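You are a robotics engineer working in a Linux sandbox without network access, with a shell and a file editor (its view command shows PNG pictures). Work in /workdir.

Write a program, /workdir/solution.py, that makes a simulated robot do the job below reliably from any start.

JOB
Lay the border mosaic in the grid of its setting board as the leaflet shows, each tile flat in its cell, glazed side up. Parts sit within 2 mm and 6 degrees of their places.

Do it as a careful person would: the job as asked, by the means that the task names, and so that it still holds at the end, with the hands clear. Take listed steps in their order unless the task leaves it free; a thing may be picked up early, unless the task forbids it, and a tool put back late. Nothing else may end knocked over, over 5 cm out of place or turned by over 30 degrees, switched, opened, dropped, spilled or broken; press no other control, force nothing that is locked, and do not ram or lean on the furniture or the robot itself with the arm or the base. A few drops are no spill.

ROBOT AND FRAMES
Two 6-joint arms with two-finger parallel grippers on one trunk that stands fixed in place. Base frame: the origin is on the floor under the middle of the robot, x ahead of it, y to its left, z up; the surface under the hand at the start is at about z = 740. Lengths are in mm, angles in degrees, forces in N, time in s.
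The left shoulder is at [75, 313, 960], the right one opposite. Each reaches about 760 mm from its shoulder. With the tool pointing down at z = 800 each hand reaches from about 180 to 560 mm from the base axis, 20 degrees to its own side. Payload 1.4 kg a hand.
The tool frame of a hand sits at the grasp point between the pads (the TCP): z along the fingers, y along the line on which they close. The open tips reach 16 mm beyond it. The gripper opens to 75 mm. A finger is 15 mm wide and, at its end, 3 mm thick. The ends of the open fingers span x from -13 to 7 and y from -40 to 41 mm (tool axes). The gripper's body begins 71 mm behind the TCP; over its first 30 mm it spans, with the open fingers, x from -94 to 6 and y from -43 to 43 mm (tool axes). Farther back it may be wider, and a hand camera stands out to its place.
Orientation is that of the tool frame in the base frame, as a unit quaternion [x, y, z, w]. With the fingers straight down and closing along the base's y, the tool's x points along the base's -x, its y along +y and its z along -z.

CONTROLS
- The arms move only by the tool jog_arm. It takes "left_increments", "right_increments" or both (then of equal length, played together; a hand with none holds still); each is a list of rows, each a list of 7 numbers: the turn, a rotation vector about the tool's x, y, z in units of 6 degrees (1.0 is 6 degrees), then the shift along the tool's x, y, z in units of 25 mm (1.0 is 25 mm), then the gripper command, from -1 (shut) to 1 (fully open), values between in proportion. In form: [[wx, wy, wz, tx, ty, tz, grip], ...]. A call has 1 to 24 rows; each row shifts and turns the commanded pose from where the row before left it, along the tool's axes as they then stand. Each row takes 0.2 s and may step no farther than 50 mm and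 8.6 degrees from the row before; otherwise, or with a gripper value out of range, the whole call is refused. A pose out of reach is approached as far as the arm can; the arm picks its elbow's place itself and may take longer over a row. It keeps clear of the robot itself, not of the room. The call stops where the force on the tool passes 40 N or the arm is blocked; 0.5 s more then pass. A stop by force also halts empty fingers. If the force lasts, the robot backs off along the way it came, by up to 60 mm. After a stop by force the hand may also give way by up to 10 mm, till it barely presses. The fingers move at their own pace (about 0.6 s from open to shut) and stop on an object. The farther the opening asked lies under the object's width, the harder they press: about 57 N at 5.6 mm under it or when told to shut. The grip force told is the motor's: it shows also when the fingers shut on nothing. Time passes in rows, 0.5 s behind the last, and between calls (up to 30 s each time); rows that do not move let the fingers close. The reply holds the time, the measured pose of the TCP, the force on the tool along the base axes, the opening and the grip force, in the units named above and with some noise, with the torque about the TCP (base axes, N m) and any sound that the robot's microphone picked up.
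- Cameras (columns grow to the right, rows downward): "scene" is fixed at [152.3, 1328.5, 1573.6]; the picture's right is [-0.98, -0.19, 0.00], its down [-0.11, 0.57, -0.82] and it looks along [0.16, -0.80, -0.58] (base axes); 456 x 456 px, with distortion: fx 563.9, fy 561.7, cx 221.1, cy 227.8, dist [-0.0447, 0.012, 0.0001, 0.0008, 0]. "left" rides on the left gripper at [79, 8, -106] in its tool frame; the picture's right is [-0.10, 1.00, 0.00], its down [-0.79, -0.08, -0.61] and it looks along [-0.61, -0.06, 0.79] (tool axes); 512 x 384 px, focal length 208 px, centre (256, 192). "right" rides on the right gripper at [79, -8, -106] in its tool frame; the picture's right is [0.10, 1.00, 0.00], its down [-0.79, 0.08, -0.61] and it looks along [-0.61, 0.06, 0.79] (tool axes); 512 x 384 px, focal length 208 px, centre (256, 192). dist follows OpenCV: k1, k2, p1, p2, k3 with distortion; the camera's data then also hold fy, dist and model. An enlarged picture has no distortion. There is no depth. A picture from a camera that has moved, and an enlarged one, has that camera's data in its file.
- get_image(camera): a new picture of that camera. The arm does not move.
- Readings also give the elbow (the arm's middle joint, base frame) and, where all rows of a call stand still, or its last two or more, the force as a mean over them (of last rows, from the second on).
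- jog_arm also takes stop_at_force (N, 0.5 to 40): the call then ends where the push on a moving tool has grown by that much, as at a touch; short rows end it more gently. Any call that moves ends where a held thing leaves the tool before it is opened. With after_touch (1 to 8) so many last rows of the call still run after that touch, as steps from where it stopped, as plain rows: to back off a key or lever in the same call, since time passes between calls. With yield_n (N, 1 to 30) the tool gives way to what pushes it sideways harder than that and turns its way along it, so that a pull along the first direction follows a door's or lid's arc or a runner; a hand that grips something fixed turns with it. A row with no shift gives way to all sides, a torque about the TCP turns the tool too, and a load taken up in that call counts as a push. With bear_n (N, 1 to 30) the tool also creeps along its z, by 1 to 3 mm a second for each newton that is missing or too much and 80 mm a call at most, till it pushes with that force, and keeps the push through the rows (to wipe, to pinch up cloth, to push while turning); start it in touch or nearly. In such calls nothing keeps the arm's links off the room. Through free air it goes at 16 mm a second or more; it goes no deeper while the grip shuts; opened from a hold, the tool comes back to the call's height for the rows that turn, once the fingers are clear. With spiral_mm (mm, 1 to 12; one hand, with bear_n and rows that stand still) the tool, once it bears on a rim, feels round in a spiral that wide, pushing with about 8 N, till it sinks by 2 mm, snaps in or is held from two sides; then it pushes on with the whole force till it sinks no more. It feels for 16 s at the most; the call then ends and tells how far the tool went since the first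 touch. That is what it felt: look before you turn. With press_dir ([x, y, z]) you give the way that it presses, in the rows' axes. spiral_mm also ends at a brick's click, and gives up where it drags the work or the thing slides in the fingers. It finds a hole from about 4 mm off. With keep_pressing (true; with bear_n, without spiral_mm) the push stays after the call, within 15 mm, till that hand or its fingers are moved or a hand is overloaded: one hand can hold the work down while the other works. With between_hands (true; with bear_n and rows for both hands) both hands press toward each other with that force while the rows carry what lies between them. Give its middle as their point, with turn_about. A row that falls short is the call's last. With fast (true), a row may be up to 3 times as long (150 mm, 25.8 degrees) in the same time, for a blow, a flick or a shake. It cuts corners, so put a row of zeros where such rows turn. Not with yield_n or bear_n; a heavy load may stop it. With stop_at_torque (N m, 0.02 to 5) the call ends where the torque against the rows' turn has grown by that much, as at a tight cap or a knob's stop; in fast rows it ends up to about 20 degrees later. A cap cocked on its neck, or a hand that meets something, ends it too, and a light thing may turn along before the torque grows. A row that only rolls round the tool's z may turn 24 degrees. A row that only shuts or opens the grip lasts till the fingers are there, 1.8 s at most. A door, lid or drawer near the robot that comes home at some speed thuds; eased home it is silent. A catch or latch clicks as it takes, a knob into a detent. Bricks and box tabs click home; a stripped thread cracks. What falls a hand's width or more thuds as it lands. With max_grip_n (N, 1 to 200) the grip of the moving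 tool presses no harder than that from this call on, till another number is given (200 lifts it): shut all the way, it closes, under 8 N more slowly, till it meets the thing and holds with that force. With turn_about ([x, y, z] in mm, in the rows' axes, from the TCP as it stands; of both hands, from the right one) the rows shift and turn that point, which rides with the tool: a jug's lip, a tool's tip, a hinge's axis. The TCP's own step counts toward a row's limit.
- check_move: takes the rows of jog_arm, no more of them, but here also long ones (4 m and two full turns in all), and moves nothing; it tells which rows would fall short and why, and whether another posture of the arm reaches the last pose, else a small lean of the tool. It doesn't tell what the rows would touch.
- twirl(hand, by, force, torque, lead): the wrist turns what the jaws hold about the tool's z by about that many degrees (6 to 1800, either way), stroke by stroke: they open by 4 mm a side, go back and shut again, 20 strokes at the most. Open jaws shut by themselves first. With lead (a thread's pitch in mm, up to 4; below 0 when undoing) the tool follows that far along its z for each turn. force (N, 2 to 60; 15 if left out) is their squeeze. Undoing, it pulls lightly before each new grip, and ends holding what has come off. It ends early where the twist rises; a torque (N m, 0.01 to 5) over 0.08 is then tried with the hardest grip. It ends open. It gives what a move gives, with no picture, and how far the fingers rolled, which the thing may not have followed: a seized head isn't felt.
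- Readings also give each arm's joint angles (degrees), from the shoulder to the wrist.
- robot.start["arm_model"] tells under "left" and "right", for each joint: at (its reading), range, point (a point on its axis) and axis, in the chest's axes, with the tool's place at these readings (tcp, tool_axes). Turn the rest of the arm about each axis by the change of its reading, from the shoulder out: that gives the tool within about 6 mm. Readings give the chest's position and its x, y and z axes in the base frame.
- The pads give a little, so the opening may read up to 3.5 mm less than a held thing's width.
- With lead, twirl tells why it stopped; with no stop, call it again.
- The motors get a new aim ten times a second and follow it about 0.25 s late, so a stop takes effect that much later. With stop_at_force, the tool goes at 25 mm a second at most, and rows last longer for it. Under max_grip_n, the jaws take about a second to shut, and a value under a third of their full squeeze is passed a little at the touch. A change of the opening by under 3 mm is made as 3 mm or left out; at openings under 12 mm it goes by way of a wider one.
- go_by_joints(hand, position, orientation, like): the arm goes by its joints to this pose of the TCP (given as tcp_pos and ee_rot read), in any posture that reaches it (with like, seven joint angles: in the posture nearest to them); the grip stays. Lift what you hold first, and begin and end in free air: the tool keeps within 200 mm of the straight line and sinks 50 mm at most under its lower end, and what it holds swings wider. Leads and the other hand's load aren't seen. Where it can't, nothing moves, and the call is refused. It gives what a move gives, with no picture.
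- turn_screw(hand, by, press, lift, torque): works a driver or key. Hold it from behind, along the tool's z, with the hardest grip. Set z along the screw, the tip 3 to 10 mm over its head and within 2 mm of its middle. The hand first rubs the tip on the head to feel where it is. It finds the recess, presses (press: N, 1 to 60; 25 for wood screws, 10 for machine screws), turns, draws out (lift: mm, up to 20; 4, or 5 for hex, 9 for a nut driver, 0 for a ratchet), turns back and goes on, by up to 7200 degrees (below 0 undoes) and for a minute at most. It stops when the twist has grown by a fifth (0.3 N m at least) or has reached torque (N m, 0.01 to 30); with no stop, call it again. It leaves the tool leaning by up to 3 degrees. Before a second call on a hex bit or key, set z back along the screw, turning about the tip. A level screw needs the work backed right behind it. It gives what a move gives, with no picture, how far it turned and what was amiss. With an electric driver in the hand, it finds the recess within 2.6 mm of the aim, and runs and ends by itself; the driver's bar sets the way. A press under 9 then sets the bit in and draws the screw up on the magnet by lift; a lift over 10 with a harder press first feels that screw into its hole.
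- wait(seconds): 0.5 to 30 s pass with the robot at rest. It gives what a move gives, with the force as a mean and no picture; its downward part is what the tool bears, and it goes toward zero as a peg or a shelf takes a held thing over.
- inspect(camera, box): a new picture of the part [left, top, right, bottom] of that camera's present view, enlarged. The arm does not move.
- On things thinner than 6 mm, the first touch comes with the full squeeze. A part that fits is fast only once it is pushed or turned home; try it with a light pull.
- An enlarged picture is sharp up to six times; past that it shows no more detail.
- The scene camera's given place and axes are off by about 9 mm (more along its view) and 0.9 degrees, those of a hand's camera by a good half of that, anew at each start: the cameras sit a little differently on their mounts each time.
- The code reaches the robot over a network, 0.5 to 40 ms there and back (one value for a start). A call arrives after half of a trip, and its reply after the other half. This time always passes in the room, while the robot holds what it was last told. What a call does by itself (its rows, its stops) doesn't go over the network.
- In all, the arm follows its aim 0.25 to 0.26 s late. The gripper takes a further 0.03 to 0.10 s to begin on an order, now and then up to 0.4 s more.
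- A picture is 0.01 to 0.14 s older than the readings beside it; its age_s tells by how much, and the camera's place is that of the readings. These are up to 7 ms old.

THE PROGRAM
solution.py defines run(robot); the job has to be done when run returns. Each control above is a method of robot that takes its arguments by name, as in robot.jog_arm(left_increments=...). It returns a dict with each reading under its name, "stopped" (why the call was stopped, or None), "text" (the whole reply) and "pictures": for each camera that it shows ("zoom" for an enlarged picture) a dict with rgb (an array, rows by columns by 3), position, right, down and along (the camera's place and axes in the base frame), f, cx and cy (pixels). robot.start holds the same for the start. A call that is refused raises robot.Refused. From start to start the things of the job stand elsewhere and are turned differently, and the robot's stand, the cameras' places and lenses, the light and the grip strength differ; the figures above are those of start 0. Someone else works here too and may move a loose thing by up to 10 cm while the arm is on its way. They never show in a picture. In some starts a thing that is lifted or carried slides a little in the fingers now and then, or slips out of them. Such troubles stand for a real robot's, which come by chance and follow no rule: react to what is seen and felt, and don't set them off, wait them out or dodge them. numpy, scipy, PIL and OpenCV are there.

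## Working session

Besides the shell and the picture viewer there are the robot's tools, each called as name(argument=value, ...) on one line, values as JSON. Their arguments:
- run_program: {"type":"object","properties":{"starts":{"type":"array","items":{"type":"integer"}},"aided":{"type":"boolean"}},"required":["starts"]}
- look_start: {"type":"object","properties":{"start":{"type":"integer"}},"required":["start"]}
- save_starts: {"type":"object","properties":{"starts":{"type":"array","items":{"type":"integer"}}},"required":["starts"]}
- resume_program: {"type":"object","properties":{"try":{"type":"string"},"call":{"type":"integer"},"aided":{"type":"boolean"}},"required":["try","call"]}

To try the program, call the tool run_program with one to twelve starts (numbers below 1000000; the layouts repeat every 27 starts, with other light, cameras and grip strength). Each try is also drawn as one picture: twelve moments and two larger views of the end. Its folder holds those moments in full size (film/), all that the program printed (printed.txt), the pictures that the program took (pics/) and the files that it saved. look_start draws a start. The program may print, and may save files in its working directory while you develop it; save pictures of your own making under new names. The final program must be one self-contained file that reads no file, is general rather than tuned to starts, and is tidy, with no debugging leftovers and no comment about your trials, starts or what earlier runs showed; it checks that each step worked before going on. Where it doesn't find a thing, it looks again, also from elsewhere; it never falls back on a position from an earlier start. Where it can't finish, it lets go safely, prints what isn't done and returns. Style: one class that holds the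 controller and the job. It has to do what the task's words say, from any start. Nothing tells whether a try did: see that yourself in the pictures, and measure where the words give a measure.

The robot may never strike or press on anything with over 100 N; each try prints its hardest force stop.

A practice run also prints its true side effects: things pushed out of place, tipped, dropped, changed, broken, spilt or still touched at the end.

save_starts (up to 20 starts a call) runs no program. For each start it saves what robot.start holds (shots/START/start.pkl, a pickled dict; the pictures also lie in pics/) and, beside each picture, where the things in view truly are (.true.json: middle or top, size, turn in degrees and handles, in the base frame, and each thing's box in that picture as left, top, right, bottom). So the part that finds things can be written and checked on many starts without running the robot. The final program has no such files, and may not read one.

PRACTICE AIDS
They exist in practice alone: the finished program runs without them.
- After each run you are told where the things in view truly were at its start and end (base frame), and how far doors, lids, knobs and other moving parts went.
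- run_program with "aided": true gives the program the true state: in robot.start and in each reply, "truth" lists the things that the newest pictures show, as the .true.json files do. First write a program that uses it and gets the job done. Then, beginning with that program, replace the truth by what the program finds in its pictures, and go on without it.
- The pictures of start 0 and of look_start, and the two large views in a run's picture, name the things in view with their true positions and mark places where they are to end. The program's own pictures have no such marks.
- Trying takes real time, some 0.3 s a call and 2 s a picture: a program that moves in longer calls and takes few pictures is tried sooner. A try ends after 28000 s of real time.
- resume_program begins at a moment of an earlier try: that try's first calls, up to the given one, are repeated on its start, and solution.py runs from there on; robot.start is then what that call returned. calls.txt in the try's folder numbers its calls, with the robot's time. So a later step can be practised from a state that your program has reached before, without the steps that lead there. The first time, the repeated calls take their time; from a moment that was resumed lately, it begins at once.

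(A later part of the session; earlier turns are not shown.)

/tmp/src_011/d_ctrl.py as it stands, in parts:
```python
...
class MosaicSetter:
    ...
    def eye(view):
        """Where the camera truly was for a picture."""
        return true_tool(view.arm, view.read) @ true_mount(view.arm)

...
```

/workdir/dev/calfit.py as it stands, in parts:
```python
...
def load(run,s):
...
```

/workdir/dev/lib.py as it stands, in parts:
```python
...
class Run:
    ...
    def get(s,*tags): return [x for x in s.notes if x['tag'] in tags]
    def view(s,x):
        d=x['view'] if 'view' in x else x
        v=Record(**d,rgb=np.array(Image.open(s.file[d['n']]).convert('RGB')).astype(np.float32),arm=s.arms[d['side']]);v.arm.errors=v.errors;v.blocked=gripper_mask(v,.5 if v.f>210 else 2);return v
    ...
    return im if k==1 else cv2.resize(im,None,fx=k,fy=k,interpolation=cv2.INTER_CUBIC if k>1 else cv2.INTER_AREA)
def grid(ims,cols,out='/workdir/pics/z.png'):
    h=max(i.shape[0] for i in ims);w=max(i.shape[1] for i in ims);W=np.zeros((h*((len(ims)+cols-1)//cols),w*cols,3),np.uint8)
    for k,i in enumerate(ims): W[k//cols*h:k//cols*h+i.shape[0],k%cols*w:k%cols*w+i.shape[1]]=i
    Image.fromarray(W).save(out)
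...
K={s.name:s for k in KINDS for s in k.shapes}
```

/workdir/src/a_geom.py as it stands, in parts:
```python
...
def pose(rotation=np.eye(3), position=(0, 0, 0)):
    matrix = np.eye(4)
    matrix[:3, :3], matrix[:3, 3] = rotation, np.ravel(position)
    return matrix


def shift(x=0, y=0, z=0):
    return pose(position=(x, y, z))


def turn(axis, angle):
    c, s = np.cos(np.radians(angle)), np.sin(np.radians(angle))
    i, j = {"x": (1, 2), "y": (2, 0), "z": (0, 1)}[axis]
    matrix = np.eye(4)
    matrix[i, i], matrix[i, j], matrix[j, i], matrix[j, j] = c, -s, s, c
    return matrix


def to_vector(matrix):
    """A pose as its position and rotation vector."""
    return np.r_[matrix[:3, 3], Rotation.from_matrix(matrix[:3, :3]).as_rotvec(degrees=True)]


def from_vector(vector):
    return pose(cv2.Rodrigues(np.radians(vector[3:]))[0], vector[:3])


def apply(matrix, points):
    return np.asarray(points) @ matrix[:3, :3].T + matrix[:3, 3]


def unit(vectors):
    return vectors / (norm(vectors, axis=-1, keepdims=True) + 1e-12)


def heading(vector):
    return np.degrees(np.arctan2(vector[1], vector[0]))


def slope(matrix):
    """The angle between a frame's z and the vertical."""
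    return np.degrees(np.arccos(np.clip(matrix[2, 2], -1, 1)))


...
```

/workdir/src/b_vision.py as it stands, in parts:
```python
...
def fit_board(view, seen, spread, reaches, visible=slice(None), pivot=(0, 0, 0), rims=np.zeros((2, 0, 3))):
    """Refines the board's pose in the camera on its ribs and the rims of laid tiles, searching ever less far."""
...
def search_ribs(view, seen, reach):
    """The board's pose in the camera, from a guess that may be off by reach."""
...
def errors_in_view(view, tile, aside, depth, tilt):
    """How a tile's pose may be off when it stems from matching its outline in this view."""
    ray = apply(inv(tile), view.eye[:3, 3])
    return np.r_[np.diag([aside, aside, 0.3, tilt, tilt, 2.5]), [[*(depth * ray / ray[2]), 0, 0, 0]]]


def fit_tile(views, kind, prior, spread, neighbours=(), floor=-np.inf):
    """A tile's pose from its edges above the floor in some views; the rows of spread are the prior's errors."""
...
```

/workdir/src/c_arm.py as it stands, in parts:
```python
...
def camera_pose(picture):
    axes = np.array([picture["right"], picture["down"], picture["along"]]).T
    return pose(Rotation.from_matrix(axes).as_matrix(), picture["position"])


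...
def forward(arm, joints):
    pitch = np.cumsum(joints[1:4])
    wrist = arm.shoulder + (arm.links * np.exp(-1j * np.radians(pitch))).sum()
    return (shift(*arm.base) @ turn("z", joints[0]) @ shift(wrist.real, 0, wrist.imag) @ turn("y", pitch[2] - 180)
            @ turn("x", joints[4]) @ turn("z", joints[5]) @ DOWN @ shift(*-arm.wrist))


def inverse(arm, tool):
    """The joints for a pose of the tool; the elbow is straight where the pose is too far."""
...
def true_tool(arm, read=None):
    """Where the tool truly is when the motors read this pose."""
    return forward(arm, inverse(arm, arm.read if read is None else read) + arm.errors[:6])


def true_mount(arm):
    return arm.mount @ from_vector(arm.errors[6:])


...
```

```bash
cd /workdir && cat > dev/t24.py <<'EOF'
exec(open('dev/lib.py').read())
# gather pose observations of a run: board views and depth of tiles
name=sys.argv[1];R=Run(name);obs=[]
pics=sorted(R.file);first=R.get('map')[0]
calls={x['n']:x for x in R.get('call')}
board=first['board'];E=dict(left=first['errors'][0],right=first['errors'][1])
# calibration views: whole pictures before the survey
firstobs=R.get('observe')[0]['n']
for n in pics:
    if n>=firstobs or calls[n]['name']!='get_image': continue
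    side=calls[n]['args']['camera'];arm=R.arms[side];arm.errors=E[side]
    c=json.load(open(R.file[n][:-4]+'.json'));rgb=np.array(Image.open(R.file[n]).convert('RGB')).astype(np.float32)
    v=Record(rgb=rgb,f=c['f'],centre=np.array([c['cx'],c['cy']]));read=camera_pose(c)@inv(arm.mount)
    f=search_ribs(v,inv(true_tool(arm,read)@true_mount(arm))@board,10)
    if f and f.matched>120 and f.share>.6: obs.append(dict(t='cal',n=n,side=side,read=read,seen=f.pose))
for x in R.get('register'):
    v=R.view(x);seen=inv(v.eye)@x['board'];best=None
    for dy in (0,-6,6):
        f=fit_board(v,seen@shift(0,dy),[3,3,3,1,1,1],(4,3,2,1,1),x['visible'],x['cell'][:3,3])
        if f and (not best or f.matched>best.matched): best=f
        if best and best.share>.7: break
    if best and best.matched>100 and best.share>.6: obs.append(dict(t='reg',n=x['n'],side='left',read=v.read,seen=best.pose,pivot=x['cell'][:3,3],width=v.width))
for x in R.get('locate'):
    v=R.view(x);k=K[x['kind']];p=x['prior'];ray=p[:3,3]-v.eye[:3,3];fits=[]
    for dz in (-10,-5,0,5,10):
        q=shift(*ray*dz/ray[2])@p;fits.append(fit_tile([v],k,q,errors_in_view(v,q,1.2,2.5,.3)))
    f=max(fits,key=lambda f:f.score)
    print(x['n'],v.arm.side,k.name,x['fit'][:3,3],'%.1f'%(x['fit'][2,3]-x['table']),'|',[(round(g.pose[2,3]-x['table'],1).item(),round(g.score,2).item()) for g in fits],round(180-slope(v.read)))
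    if f.score>.45: obs.append(dict(t='tile',n=x['n'],side=v.arm.side,read=v.read,seen=inv(v.eye)@f.pose))
pickle.dump((obs,board,E),open(f'/tmp/obs_{name}.pkl','wb'));print(len(obs))
EOF
python3 dev/t24.py 021_start10 & python3 dev/t24.py 019_start4 > /tmp/o4.txt; wait; cat /tmp/o4.txt; nproc
```

```text
117 left lozenge [416.09 157.04 734.81] -4.1 | [(-5.7, 0.46), (-4.2, 0.46), (-4.1, 0.45), (-4.0, 0.45), (-0.1, 0.4)] 4
200 left lozenge [-32.19 773.59 746.12] 7.3 | [(7.1, 0.5), (7.2, 0.49), (7.3, 0.49), (7.3, 0.5), (7.4, 0.49)] 3
246 left white corner [236.3  739.33 738.83] -0.0 | [(-9.5, 0.45), (-0.1, 0.57), (-0.0, 0.57), (0.0, 0.57), (3.5, 0.53)] 4
306 left white corner [545.76 517.71 733.55] -5.3 | [(-8.2, 0.43), (-5.4, 0.45), (-5.3, 0.45), (3.6, 0.37), (4.7, 0.36)] 13
374 left white corner [612.54 353.73 738.14] -0.7 | [(-6.9, 0.54), (-6.8, 0.54), (-0.7, 0.49), (-0.6, 0.49), (11.2, 0.39)] 19
522 left white corner [373.97 449.17 734.35] -4.5 | [(-10.7, 0.41), (-4.6, 0.53), (-4.5, 0.53), (-4.5, 0.53), (-4.4, 0.53)] 4
607 left white corner [-81.12 666.42 746.  ] 7.1 | [(-5.4, 0.42), (-5.3, 0.43), (7.1, 0.64), (7.2, 0.64), (7.2, 0.64)] 12
949 left white corner [ 90.75 582.99 774.93] 36.1 | [(26.7, 0.38), (29.5, 0.6), (36.1, 0.52), (43.1, 0.5), (50.1, 0.49)] 8
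978 left white corner on its side [111.18 617.97 762.1 ] 23.2 | [(14.5, 0.37), (18.4, 0.31), (23.5, 0.31), (26.5, 0.31), (31.5, 0.3)] 3
60
105 left lozenge [349.42 451.57 736.88] -3.0 | [(-3.1, 0.54), (-3.0, 0.53), (-3.0, 0.53), (-2.9, 0.53), (-2.9, 0.53)] 1
164 right lozenge [ 529.18 -117.31  735.22] -4.6 | [(-5.7, 0.47), (-6.2, 0.51), (-4.6, 0.46), (-4.3, 0.45), (6.8, 0.33)] 24
182 left lozenge [478.83  61.82 738.01] -1.9 | [(-2.3, 0.51), (-2.3, 0.51), (-1.9, 0.49), (-1.9, 0.49), (-1.2, 0.48)] 1
270 left white corner [375.91 366.87 740.48] 0.6 | [(-6.7, 0.45), (-3.3, 0.48), (0.6, 0.48), (0.7, 0.48), (0.8, 0.48)] 1
353 left white corner [ 279.6  -157.82  743.38] 3.5 | [(-8.2, 0.38), (-6.5, 0.4), (3.5, 0.4), (7.6, 0.42), (9.6, 0.43)] 10
393 left white corner [243.56 173.   738.03] -1.8 | [(-2.0, 0.62), (-1.9, 0.62), (-1.8, 0.62), (-1.8, 0.63), (-1.7, 0.62)] 1
548 right white corner [ 249.44 -346.05  740.38] 0.5 | [(-3.4, 0.47), (-3.2, 0.47), (0.5, 0.51), (0.6, 0.51), (0.8, 0.52)] 5
566 left white corner [ 272.93 -118.68  741.73] 1.9 | [(-7.4, 0.42), (1.8, 0.51), (1.9, 0.51), (1.9, 0.5), (2.0, 0.5)] 1
628 left yellow corner [302.83 366.32 737.94] -1.9 | [(-3.0, 0.49), (-2.0, 0.5), (-1.9, 0.5), (1.7, 0.46), (1.9, 0.47)] 10
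692 left yellow corner [304.9  436.04 737.72] -2.1 | [(-2.3, 0.53), (-2.2, 0.53), (-2.1, 0.54), (-2.1, 0.54), (8.6, 0.44)] 10
733 right yellow corner [ 228.75 -245.33  737.31] -2.5 | [(-3.3, 0.63), (-2.7, 0.6), (-2.5, 0.61), (2.4, 0.61), (5.0, 0.59)] 21
751 left yellow corner [ 275.31 -116.52  742.83] 3.0 | [(-6.9, 0.37), (2.9, 0.52), (3.0, 0.52), (3.0, 0.52), (3.1, 0.52)] 1
888 left yellow corner [294.42 461.99 737.67] -2.2 | [(-2.6, 0.52), (-2.4, 0.52), (-2.2, 0.52), (1.9, 0.48), (2.0, 0.47)] 0
905 left yellow corner [299.83 467.82 737.67] -2.2 | [(-2.3, 0.67), (-2.3, 0.67), (-2.2, 0.67), (-2.1, 0.68), (-2.1, 0.68)] 1
958 left wide bar [224.1  562.25 739.32] -0.5 | [(-11.3, 0.42), (-0.6, 0.46), (-0.5, 0.47), (-0.5, 0.47), (4.5, 0.47)] 0
1099 right wide bar [ 550.23 -251.63  736.1 ] -3.8 | [(-3.8, 0.49), (-4.7, 0.5), (-3.8, 0.49), (-3.7, 0.49), (0.6, 0.47)] 5
1115 left wide bar [ 276.62 -135.98  740.97] 1.1 | [(-7.2, 0.43), (0.9, 0.53), (1.1, 0.53), (1.2, 0.53), (1.3, 0.53)] 1
1173 left narrow bar [571.24 390.89 737.58] -2.3 | [(-3.7, 0.42), (-3.5, 0.42), (-2.3, 0.41), (5.9, 0.36), (6.4, 0.31)] 0
1229 right narrow bar [ 393.76 -344.88  736.2 ] -3.7 | [(-5.0, 0.54), (-4.8, 0.54), (-3.7, 0.54), (-0.3, 0.53), (3.4, 0.53)] 5
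1244 left narrow bar [ 276.28 -132.17  740.25] 0.4 | [(-3.4, 0.44), (0.7, 0.47), (0.4, 0.48), (0.8, 0.47), (2.1, 0.44)] 0
1297 right narrow bar [ 435.57 -231.99  734.27] -5.6 | [(-5.7, 0.49), (-5.6, 0.49), (-5.6, 0.49), (2.3, 0.42), (2.2, 0.37)] 5
1313 left narrow bar [ 270.12 -136.45  741.71] 1.8 | [(-7.1, 0.28), (1.5, 0.34), (1.8, 0.34), (2.1, 0.34), (9.7, 0.35)] 1
1401 right narrow bar [ 599.11 -365.97  739.73] -0.1 | [(-3.4, 0.47), (-0.7, 0.48), (-0.1, 0.48), (0.1, 0.47), (5.9, 0.45)] 7
1418 left narrow bar [ 278.1 -133.9  740.2] 0.3 | [(-2.9, 0.46), (0.3, 0.51), (0.3, 0.51), (0.4, 0.51), (8.6, 0.4)] 1
1548 left pencil [511.5  216.58 739.96] 0.1 | [(-0.5, 0.59), (-0.2, 0.59), (0.1, 0.59), (0.4, 0.56), (0.8, 0.54)] 0
1587 left pencil [215.06  74.13 739.96] 0.1 | [(-3.7, 0.51), (-0.3, 0.49), (0.1, 0.5), (0.5, 0.5), (0.9, 0.49)] 20
1763 left pencil [502.66  19.56 741.63] 1.8 | [(-0.8, 0.6), (1.5, 0.58), (1.8, 0.55), (1.9, 0.55), (2.0, 0.55)] 21
1780 left pencil [495.64  16.68 739.52] -0.3 | [(-1.1, 0.43), (-0.7, 0.44), (-0.3, 0.44), (-0.1, 0.44), (15.3, 0.38)] 11
1877 left pencil [496.4   14.74 739.63] -0.2 | [(-0.8, 0.39), (-0.5, 0.39), (-0.2, 0.4), (0.1, 0.4), (12.4, 0.35)] 21
1927 left pencil [497.2   13.59 739.84] -0.0 | [(-0.8, 0.39), (-0.2, 0.4), (-0.0, 0.4), (0.1, 0.4), (12.6, 0.37)] 21
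137
2
```

```bash
cd /workdir && cat > dev/t25.py <<'EOF'
exec(open('dev/lib.py').read())
import matplotlib;matplotlib.use('Agg');import matplotlib.pyplot as plt
fig,ax=plt.subplots(4,6,figsize=(22,13))
for row,name in enumerate(sys.argv[1:]):
    R=Run(name);obs,board,E=pickle.load(open(f'/tmp/obs_{name}.pkl','rb'));arm=R.arms['left'];arm.errors=E['left']
    O=[o for o in obs if o['side']=='left' and o['t']!='tile']
    Q=np.array([inverse(arm,o['read']) for o in O]);D=np.array([inverse(arm,board@inv(o['seen'])@inv(true_mount(arm))) for o in O])-Q
    cal=np.array([o['t']=='cal' for o in O]);N=[o['n'] for o in O]
    X=[Q[:,0],Q[:,1],Q[:,1]+Q[:,2],Q[:,1:4].sum(1),Q[:,4],Q[:,5]]
    for j in range(6):
        ax[2*row,j].scatter(X[j],D[:,j],c=np.where(cal,'r','b'),s=14);ax[2*row,j].set_title(f'{name} joint {j}');ax[2*row,j].axhline(arm.errors[j])
        ax[2*row+1,j].scatter(N,D[:,j],c=np.where(cal,'r','b'),s=14)
plt.tight_layout();plt.savefig('pics/z.png',dpi=80)
EOF
python3 dev/t25.py 021_start10 019_start4
```

```text
Traceback (most recent call last):
  File "/workdir/dev/t25.py", line 2, in <module>
    import matplotlib;matplotlib.use('Agg');import matplotlib.pyplot as plt
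    ^^^^^^^^^^^^^^^^^
ModuleNotFoundError: No module named 'matplotlib'
```

View /workdir/pics/z.png

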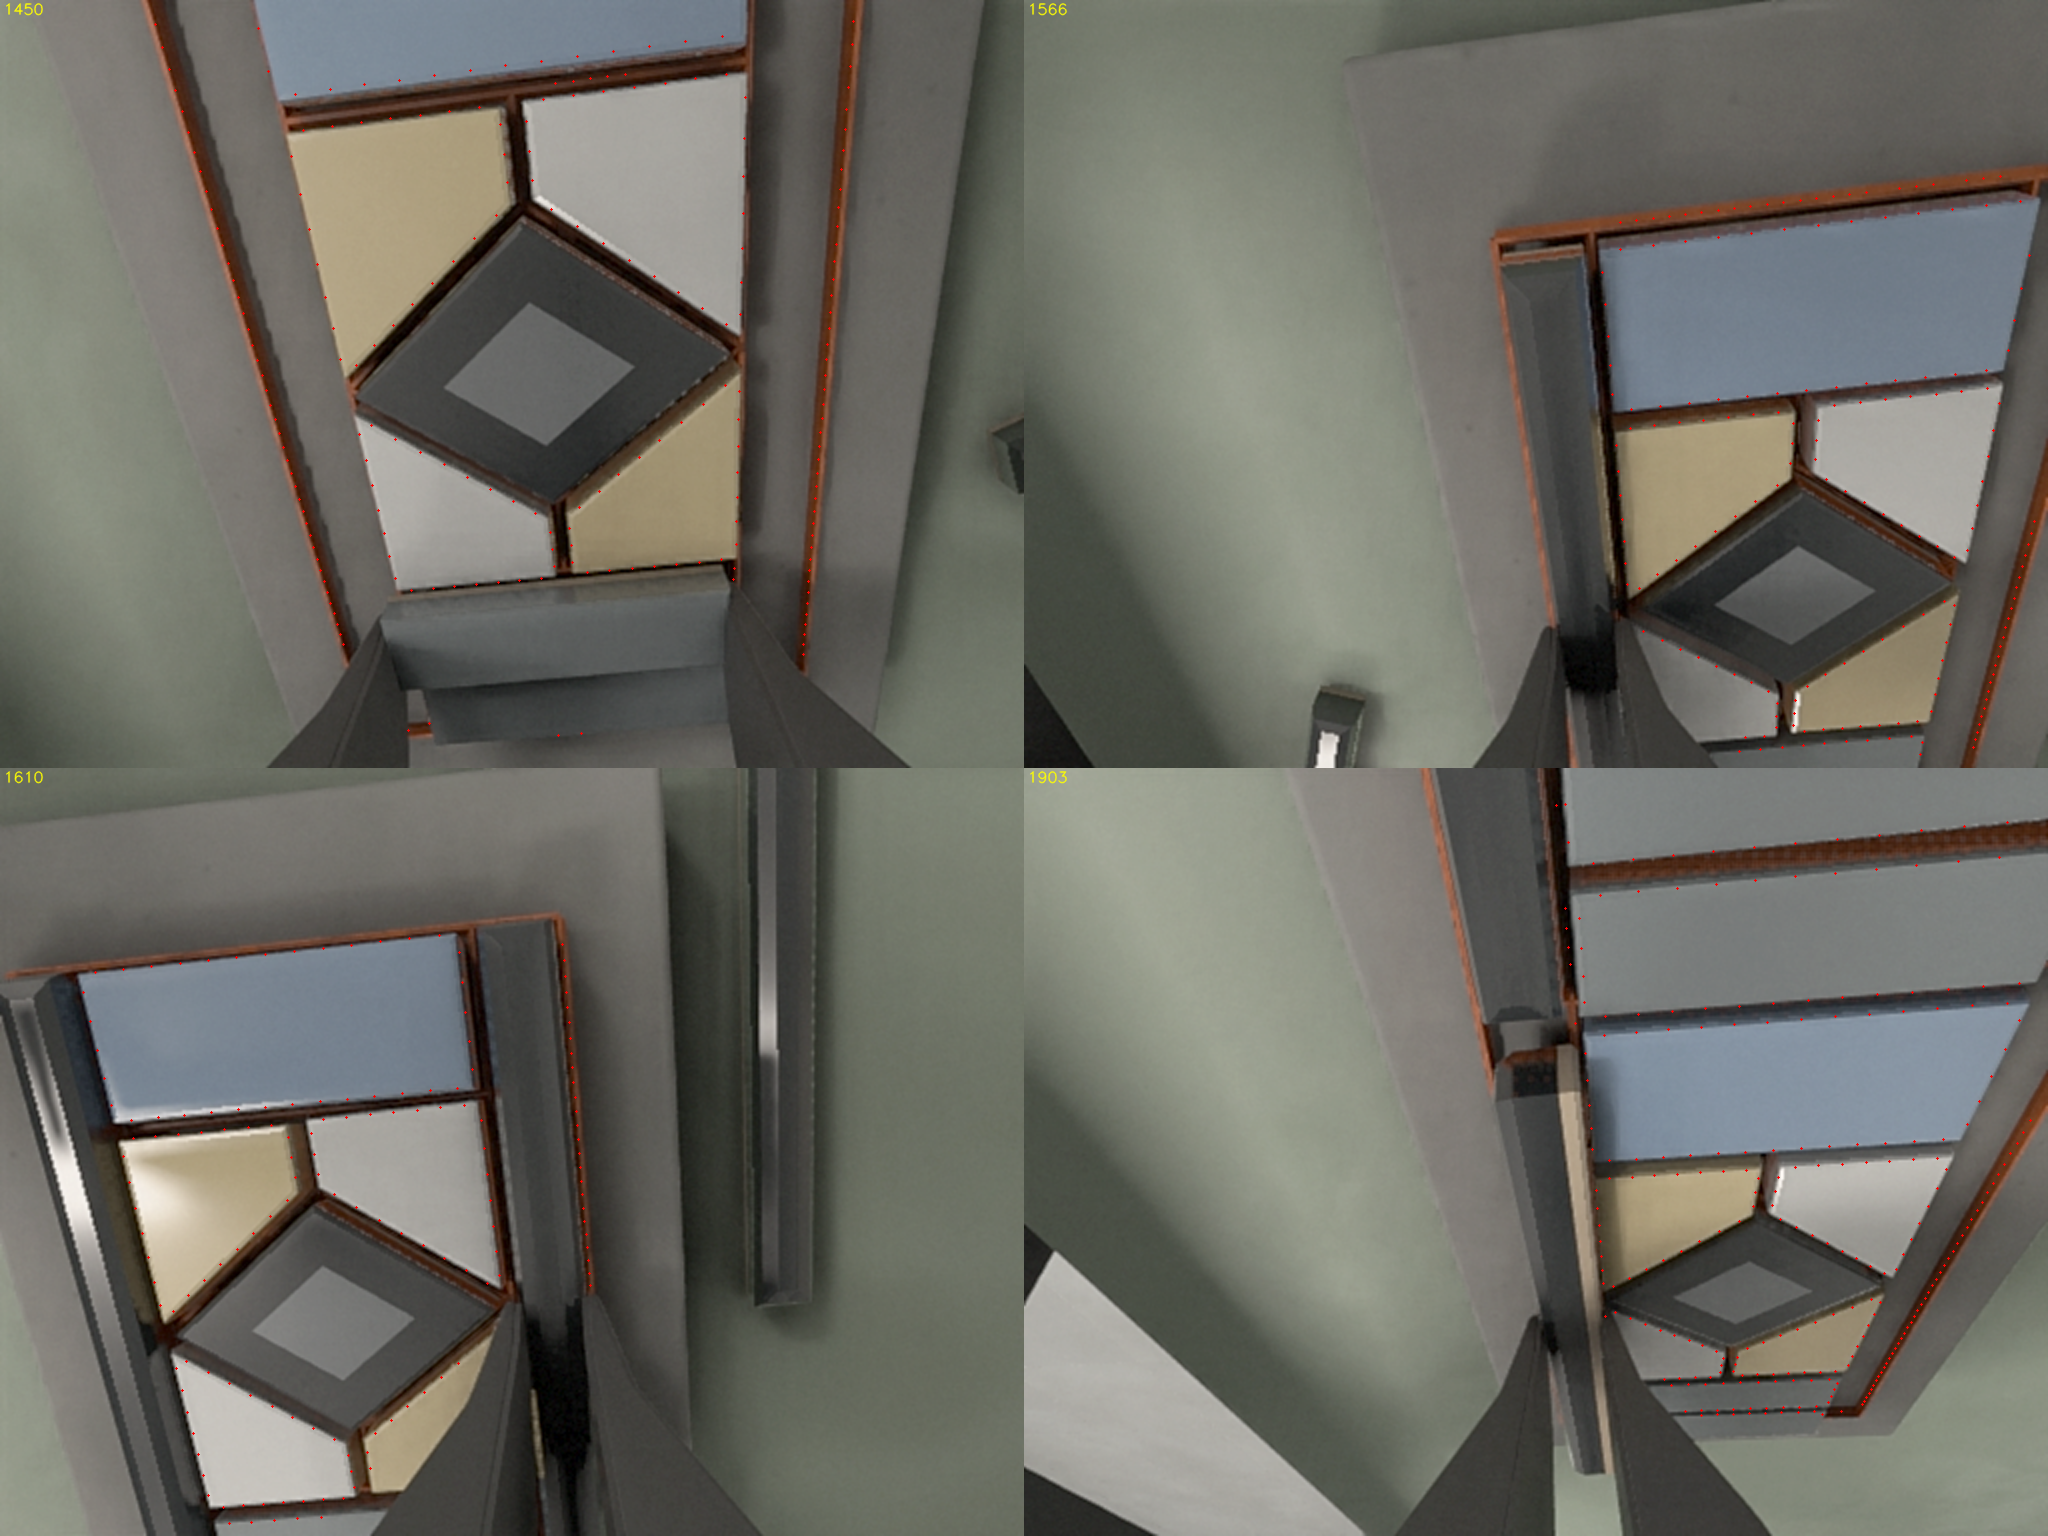

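```bash
cd /workdir && cat > dev/t25.py <<'EOF'
exec(open('dev/lib.py').read())
def feats(arm,q):
    p=np.radians(np.cumsum(q[1:4]));l=arm.links*np.exp(-1j*p)
    T=forward(arm,q);com=apply(T,[-30,0,-130]);w=apply(T,arm.wrist)
    rad=unit(np.r_[(w-arm.base)[:2],0]);side=np.cross([0,0,1],rad)
    h=l[2].real+(com-w)@rad
    return dict(t1=(2*l[0].real+1.5*l[1].real+h)/500,t2=(1.5*l[1].real+h)/400,t3=h/100,t4=(com-w)@side/100,t5=T[2,1]*3)
TERMS={'sag1':(1,lambda q,f:f['t1']),'sag2':(2,lambda q,f:f['t2']),'sag3':(3,lambda q,f:f['t3']),'sag4':(4,lambda q,f:f['t4']),'sag5':(5,lambda q,f:f['t5']),
 'b3':(3,lambda q,f:np.tanh(f['t3']*10)),'b4':(4,lambda q,f:np.tanh(f['t4']*10))}
for j in range(6): TERMS[f'g{j}']=(j,lambda q,f,j=j:(q[j]-[40,40,90,50,0,0][j])/57)
def fit(name,terms,tilt,use=('cal','reg','tile'),show=False):
    R=RUNS[name];obs,board,E=pickle.load(open(f'/tmp/obs_{name}.pkl','rb'));arm=R.arms['left']
    O=[o for o in obs if o['side']=='left' and not(o['t']=='tile' and 940<o['n']<1000 and '021' in name)];O=[o for i,o in enumerate(O) if o['t']!='reg' or i==0 or norm(to_vector(inv(O[i-1]['read'])@o['read']))>15]
    for o in O: o['q']=inverse(arm,o['read']);o['f']=feats(arm,o['q'])
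    def res(x,allo=False):
        B=shift(*x[:3])@turn('z',x[3]);M=arm.mount@from_vector(x[10:16]);out=[]
        W=shift(*arm.base)@from_vector(np.r_[0,0,0,x[16:18]*tilt,0])@shift(*-arm.base)
        for o in O:
            q=o['q']+x[4:10]
            for t,a in zip(terms,x[18:]): q[TERMS[t][0]]+=a*TERMS[t][1](o['q'],o['f'])
            S=W@forward(arm,q)@M@o['seen']
            if o['t']=='tile': r=np.array([S[2,3]-x[2]+22.])/2
            else:
                P=shift(*o.get('pivot',inv(o['seen'])[:3,3]*[1,1,0]));r=to_vector(inv(B@P)@S@P)/[1,1,1,.3,.3,.3]
            if allo or o['t'] in use: out.append(r)
        if allo: return out
        return np.concatenate(out+[[(x[2]-762)/3],x[4:16]/[1,2,2,3,3,3,4,4,4,.4,.4,.4],x[16:]/1.0])
    x=least_squares(res,np.r_[board[:3,3],heading(board[:,0]),E['left'],np.zeros(2+len(terms))],max_nfev=8).x
    r=res(x,True);g=lambda t:np.array([a for a,o in zip(r,O) if o['t']==t])
    rms=lambda a:np.sqrt((a**2).mean(0))
    print(name,terms,tilt,'cost %.0f'%(res(x)**2).sum(),'reg',rms(g('reg'))*[1,1,1,.3,.3,.3],'tile',rms(g('tile'))*2,'par',x[16:])
    if show:
        print(x[:16])
        for a,o in zip(r,O): print(o['t'],o['n'],o['q'].round(0),a*([1,1,1,.3,.3,.3] if len(a)>1 else 2))
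RUNS={n:Run(n) for n in sys.argv[1:]}
if __name__=='__main__':
  for n in RUNS:
    fit(n,[],0,('cal',));fit(n,[],0);fit(n,[],1)
    for t in TERMS: fit(n,[t],1)
    fit(n,['sag1','sag2','sag3','sag4','sag5'],1);fit(n,[f'g{j}' for j in range(6)],1)
EOF
python3 dev/t25.py 021_start10 > /tmp/a.txt & python3 dev/t25.py 019_start4 >/tmp/b.txt; wait; cat /tmp/a.txt /tmp/b.txt
```

```text
021_start10 [] 0 cost 86 reg [1.76 2.34 2.8  0.6  0.55 0.19] tile [6.48] par [0. 0.]
021_start10 [] 0 cost 453 reg [1.17 1.03 2.32 0.59 0.5  0.13] tile [6.11] par [0. 0.]
021_start10 [] 1 cost 46 reg [0.42 0.35 0.27 0.18 0.09 0.11] tile [1.45] par [ 0.18 -1.9 ]
021_start10 ['sag1'] 1 cost 45 reg [0.42 0.34 0.25 0.17 0.09 0.11] tile [1.26] par [ 0.14 -1.87  0.16]
021_start10 ['sag2'] 1 cost 43 reg [0.42 0.3  0.32 0.17 0.09 0.11] tile [1.26] par [ 0.17 -1.87  0.41]
021_start10 ['sag3'] 1 cost 41 reg [0.44 0.28 0.25 0.17 0.09 0.11] tile [1.44] par [ 0.17 -1.89  0.55]
021_start10 ['sag4'] 1 cost 46 reg [0.42 0.36 0.26 0.18 0.09 0.11] tile [1.46] par [ 0.19 -1.91 -0.27]
021_start10 ['sag5'] 1 cost 46 reg [0.43 0.35 0.27 0.18 0.09 0.1 ] tile [1.45] par [ 0.18 -1.9   0.15]
021_start10 ['b3'] 1 cost 44 reg [0.42 0.35 0.27 0.17 0.09 0.11] tile [1.42] par [ 0.17 -1.89  0.08]
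021_start10 ['b4'] 1 cost 46 reg [0.42 0.36 0.26 0.18 0.09 0.11] tile [1.46] par [ 0.19 -1.91 -0.08]
021_start10 ['g0'] 1 cost 46 reg [0.42 0.35 0.26 0.18 0.09 0.11] tile [1.43] par [ 0.16 -1.89 -0.09]
021_start10 ['g1'] 1 cost 46 reg [0.42 0.35 0.26 0.18 0.09 0.11] tile [1.34] par [ 0.15 -1.89  0.09]
021_start10 ['g2'] 1 cost 45 reg [0.42 0.34 0.27 0.17 0.09 0.11] tile [1.28] par [ 0.16 -1.89 -0.1 ]
021_start10 ['g3'] 1 cost 46 reg [0.43 0.35 0.27 0.18 0.09 0.11] tile [1.49] par [ 0.19 -1.91 -0.07]
021_start10 ['g4'] 1 cost 45 reg [0.42 0.37 0.26 0.18 0.09 0.11] tile [1.49] par [ 0.19 -1.92 -0.32]
021_start10 ['g5'] 1 cost 45 reg [0.43 0.35 0.27 0.18 0.09 0.1 ] tile [1.43] par [ 0.17 -1.9  -0.06]
021_start10 ['sag1', 'sag2', 'sag3', 'sag4', 'sag5'] 1 cost 37 reg [0.43 0.27 0.21 0.16 0.1  0.1 ] tile [1.17] par [ 0.11 -1.84  0.29  0.02  0.73 -0.46  0.05]
021_start10 ['g0', 'g1', 'g2', 'g3', 'g4', 'g5'] 1 cost 40 reg [0.43 0.31 0.24 0.17 0.08 0.1 ] tile [1.27] par [ 0.19 -1.92 -0.01 -0.07 -0.31 -0.45 -0.47 -0.06]
019_start4 [] 0 cost 36 reg [1.02 1.15 1.33 0.29 0.3  0.1 ] tile [2.32] par [0. 0.]
019_start4 [] 0 cost 266 reg [1.   0.52 0.75 0.29 0.27 0.1 ] tile [2.16] par [0. 0.]
019_start4 [] 1 cost 145 reg [0.57 0.41 0.44 0.25 0.16 0.1 ] tile [2.25] par [ 0.05 -1.27]
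019_start4 ['sag1'] 1 cost 144 reg [0.56 0.41 0.43 0.25 0.16 0.1 ] tile [2.27] par [ 0.04 -1.22  0.11]
019_start4 ['sag2'] 1 cost 138 reg [0.56 0.39 0.43 0.25 0.16 0.1 ] tile [2.15] par [-0.   -1.17  0.76]
019_start4 ['sag3'] 1 cost 141 reg [0.58 0.43 0.43 0.25 0.16 0.1 ] tile [2.25] par [ 0.06 -1.26  0.55]
019_start4 ['sag4'] 1 cost 144 reg [0.56 0.41 0.44 0.25 0.16 0.1 ] tile [2.26] par [ 0.05 -1.28 -0.35]
019_start4 ['sag5'] 1 cost 145 reg [0.57 0.41 0.44 0.25 0.16 0.1 ] tile [2.25] par [ 0.05 -1.27 -0.13]
019_start4 ['b3'] 1 cost 142 reg [0.57 0.44 0.43 0.25 0.16 0.1 ] tile [2.25] par [ 0.06 -1.27  0.08]
019_start4 ['b4'] 1 cost 144 reg [0.57 0.41 0.44 0.25 0.16 0.1 ] tile [2.25] par [ 0.04 -1.28 -0.07]
019_start4 ['g0'] 1 cost 141 reg [0.54 0.4  0.42 0.25 0.16 0.1 ] tile [2.23] par [ 0.08 -1.15 -0.27]
019_start4 ['g1'] 1 cost 145 reg [0.57 0.41 0.45 0.25 0.16 0.1 ] tile [2.23] par [ 0.06 -1.29 -0.05]
019_start4 ['g2'] 1 cost 144 reg [0.55 0.4  0.43 0.25 0.16 0.1 ] tile [2.23] par [ 0.04 -1.21 -0.08]
019_start4 ['g3'] 1 cost 144 reg [0.56 0.41 0.43 0.25 0.16 0.1 ] tile [2.21] par [ 0.04 -1.23  0.16]
019_start4 ['g4'] 1 cost 145 reg [0.57 0.41 0.44 0.25 0.16 0.1 ] tile [2.25] par [ 0.05 -1.27 -0.02]
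019_start4 ['g5'] 1 cost 144 reg [0.57 0.41 0.44 0.25 0.16 0.09] tile [2.25] par [ 0.05 -1.26 -0.04]
019_start4 ['sag1', 'sag2', 'sag3', 'sag4', 'sag5'] 1 cost 135 reg [0.56 0.4  0.42 0.25 0.16 0.1 ] tile [2.18] par [ 0.01 -1.21 -0.02  0.63  0.51 -0.63 -0.14]
019_start4 ['g0', 'g1', 'g2', 'g3', 'g4', 'g5'] 1 cost 138 reg [0.55 0.39 0.43 0.25 0.16 0.1 ] tile [2.02] par [ 0.06 -1.21 -0.26 -0.36 -0.16  0.04  0.04 -0.02]
```

```bash
cd /workdir && wc -l src/*.py dev/dbg.py && cat src/a_geom.py
```

```text
  213 src/a_geom.py
  383 src/b_vision.py
  194 src/c_arm.py
  969 src/d_ctrl.py
   65 dev/dbg.py
 1824 total
"""Lays the border mosaic into the grid of its setting board.

Lengths are in mm and angles in degrees. Poses are 4 x 4 matrices. The frame of a tile sits in the
middle of its underside; that of the board in the middle of its grid, with x along it and z up.
"""
from contextlib import suppress
from itertools import groupby, product
from types import SimpleNamespace as Record

import cv2
import numpy as np
from numpy.linalg import inv, norm
from scipy.ndimage import gaussian_filter1d, map_coordinates, maximum_filter1d
from scipy.optimize import least_squares, linprog
from scipy.spatial.transform import Rotation


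# ------------------------------------------------------------------------------------ geometry

def pose(rotation=np.eye(3), position=(0, 0, 0)):
    matrix = np.eye(4)
    matrix[:3, :3], matrix[:3, 3] = rotation, np.ravel(position)
    return matrix


def shift(x=0, y=0, z=0):
    return pose(position=(x, y, z))


def turn(axis, angle):
    c, s = np.cos(np.radians(angle)), np.sin(np.radians(angle))
    i, j = {"x": (1, 2), "y": (2, 0), "z": (0, 1)}[axis]
    matrix = np.eye(4)
    matrix[i, i], matrix[i, j], matrix[j, i], matrix[j, j] = c, -s, s, c
    return matrix


def to_vector(matrix):
    """A pose as its position and rotation vector."""
    return np.r_[matrix[:3, 3], Rotation.from_matrix(matrix[:3, :3]).as_rotvec(degrees=True)]


def from_vector(vector):
    return pose(cv2.Rodrigues(np.radians(vector[3:]))[0], vector[:3])


def apply(matrix, points):
    return np.asarray(points) @ matrix[:3, :3].T + matrix[:3, 3]


def unit(vectors):
    return vectors / (norm(vectors, axis=-1, keepdims=True) + 1e-12)


def heading(vector):
    return np.degrees(np.arctan2(vector[1], vector[0]))


def slope(matrix):
    """The angle between a frame's z and the vertical."""
    return np.degrees(np.arccos(np.clip(matrix[2, 2], -1, 1)))


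def level(matrix, z):
    """The frame laid flat at height z."""
    return shift(*matrix[:2, 3], z) @ turn("z", heading(matrix[:, 0]))


def at_height(points, z):
    return np.c_[points, np.full(len(points), z)]


def outward(outline):
    """The outward normals of the sides of a counter-clockwise outline."""
    along = unit(np.roll(outline, -1, 0) - outline)
    return np.c_[along[:, 1], -along[:, 0]]


def inset(outline, margin):
    after = outward(outline)
    before = np.roll(after, 1, 0)
    return outline - margin * (before + after) / (1 + (before * after).sum(1))[:, None]


def round_about(outline, count):
    """So many points on each side of an outline."""
    return np.linspace(outline, np.roll(outline, 1, 0), count, endpoint=False).reshape(-1, 2)


def prism(outline, bottom, top):
    return np.r_[at_height(outline, bottom), at_height(outline, top)]


def rectangle(length, width):
    return np.array([[-1, -1], [1, -1], [1, 1], [-1, 1]]) * [length / 2, width / 2]


def project(view, points):
    """The pixels of points that are given in the camera's frame."""
    return view.centre + view.f * points[..., :2] / np.maximum(points[..., 2:], 1)


def backproject(view, eye, pixels, z):
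    """Where the rays through these pixels meet the height z."""
    rays = at_height((np.reshape(pixels, (-1, 2)) - view.centre) / view.f, 1) @ eye[:3, :3].T
    return eye[:3, 3] + rays * ((z - eye[2, 3]) / np.minimum(rays[:, 2], -1e-3))[:, None]


def sample(channel, pixels):
    return map_coordinates(channel, [pixels[..., 1] - 0.5, pixels[..., 0] - 0.5], order=1, mode="nearest")


def in_picture(view, pixels, margin):
    return ((pixels > margin) & (pixels < np.array(view.rgb.shape[1::-1]) - margin)).all(-1)


# ------------------------------------------------------------------------------------ the mosaic

JOINT, RIB_WIDTH, RIB_CREST, RIB_HEIGHT, BOARD_THICKNESS = 3.0, 2.0, 0.7, 4.0, 22.0
GRID, BOARD = (282.0, 97.0), (322.0, 137.0)
BISCUIT, INLAY = 2.5, 0.5  # the height of a tile's unglazed foot, and the size of a lozenge's inlay
SETTLING = 0.8  # the floor of the cells lies so far under the board's frame


def make_shape(name, colour, rings, outline, turns):
    """A tile as it lies on one of its faces: rings round its body, and the outline that it covers."""
    return Record(name=name, colour=colour, rings=rings, outline=outline, turns=turns, stripe=None,
                  height=rings[..., 2].max(), radius=norm(outline, axis=1).max(), foot=at_height(outline, 0),
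                  rim=at_height(round_about(outline, 6), 0))


def turned_over(kind, side, angle):
    """A tile rolled over one of its sides by 90 or 180 degrees; from the pose tipped it falls a quarter turn back."""
    rings = apply(turn("x", -angle) @ turn("z", 90 - heading(outward(kind.outline)[side])), kind.rings)
    low, high = rings.min((0, 1)), rings.max((0, 1))
    if angle == 90:
        rings = rings - np.r_[(low + high)[:2] / 2, low[2]]
        shape = make_shape(kind.name + " on its side", kind.colour, rings, rectangle(*(high - low)[:2]), (0,))
        shape.stripe = np.linspace(*(rings[0] + rings[1])[np.argsort(rings[0, :, 2])[-2:]] / 2, 24)[2:-2]
    else:
        rings = rings - [0, 0, low[2]]
        shape = make_shape(kind.name + " upside down", "yellow", rings, rings[0, ::-1, :2], kind.turns)
    roll = turn("x", heading([shape.height / 2, -shape.outline[:, 1].min()]) + 11)
    shape.upright, shape.tipped = kind, shift(z=-apply(roll, rings)[..., 2].min()) @ roll
    return shape


def tile_kind(name, colour, cell, side, height=11.0, bevel=0.8, turns=(0, 180)):
    """A kind of tile, from the middle lines of the ribs round its cell and a side on which it can stand."""
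    cell = np.array(cell, float)
    outline = inset(cell, JOINT / 2)
    moments = cv2.moments(outline.astype(np.float32))
    middle = np.array([moments["m10"], moments["m01"]]) / moments["m00"]
    outline = outline - middle
    rings = np.array([at_height(inset(outline, margin), z) for margin, z in
                      ((0, 0), (0, BISCUIT), (0, height - bevel), (0.3 * bevel, height - 0.3 * bevel),
                       (bevel, height))])
    kind = make_shape(name, colour, rings, outline, turns)
    kind.cell, kind.middle, kind.upright = cell - middle, middle, kind
    kind.shapes = [kind, turned_over(kind, side, 90), turned_over(kind, side, 180)]
    return kind


LOZENGE = tile_kind("lozenge", "black", [(24, 0), (0, 33.5), (-24, 0), (0, -33.5)], 0)
WHITE = tile_kind("white corner", "white", [(24, 0), (0, -33.5), (38, -33.5), (38, 0)], 2, turns=(0,))
YELLOW = tile_kind("yellow corner", "yellow", [(24, 0), (38, 0), (38, 33.5), (0, 33.5)], 1, turns=(0,))
WIDE = tile_kind("wide bar", "blue", rectangle(27, 67), 1)
NARROW = tile_kind("narrow bar", "grey", rectangle(19, 67), 1)
PENCIL = tile_kind("pencil", "black", rectangle(141, 15), 0, height=14.0, bevel=4.0)

# The leaflet's steps in their order: the kind of tile, and x, y and turn of each of its cells.
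STEPS = [(LOZENGE, [(-76, 0, 0), (65, 0, 0)]),
         (WHITE, list(product((-76, 65), [0], (0, 180)))),
         (YELLOW, list(product((-76, 65), [0], (0, 180)))),
         (WIDE, [(-127.5, 0, 0), (13.5, 0, 0)]),
         (NARROW, [(-28.5, 0, 0), (-9.5, 0, 0), (112.5, 0, 0), (131.5, 0, 0)]),
         (PENCIL, list(product((-70.5, 70.5), (-41, 41), [0])))]
KINDS = [kind for kind, _ in STEPS]


def make_cells():
    return [Record(kind=kind, pose=shift(x, y) @ turn("z", angle) @ shift(*kind.middle), tile=None,
                   seated=False, rubs=0) for kind, places in STEPS for x, y, angle in places]


def nearest_turn(kind, place, tile):
    """Of the poses in which a tile covers the same place, the one nearest to the pose tile."""
    return min((place @ turn("z", angle) for angle in kind.turns),
               key=lambda option: norm(to_vector(inv(tile) @ option)[3:]))


def rib_samples():
    """Points on the middle lines of the ribs, away from crossings, and the ribs' directions."""
    points, directions = [], []
    for cell in make_cells():
        corners = apply(cell.pose, at_height(cell.kind.cell, RIB_HEIGHT / 4))
        for a, b in zip(corners, np.roll(corners, -1, 0)):
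            for distance in np.arange(0, norm(b - a), 0.5):
                points.append(a + unit(b - a) * distance)
                directions.append(unit(b - a))
    points, directions = np.array(points), np.array(directions)
    free, kept = np.ones(len(points), bool), []
    for i in range(len(points)):
        if free[i]:
            distance = norm(points - points[i], axis=1)
            if (abs(directions[distance < 4] @ directions[i]) > 0.99).all():
                kept.append(i)
                free &= distance > 2.4
    return points[kept], directions[kept]


RIB_POINTS, RIB_DIRECTIONS = rib_samples()
```

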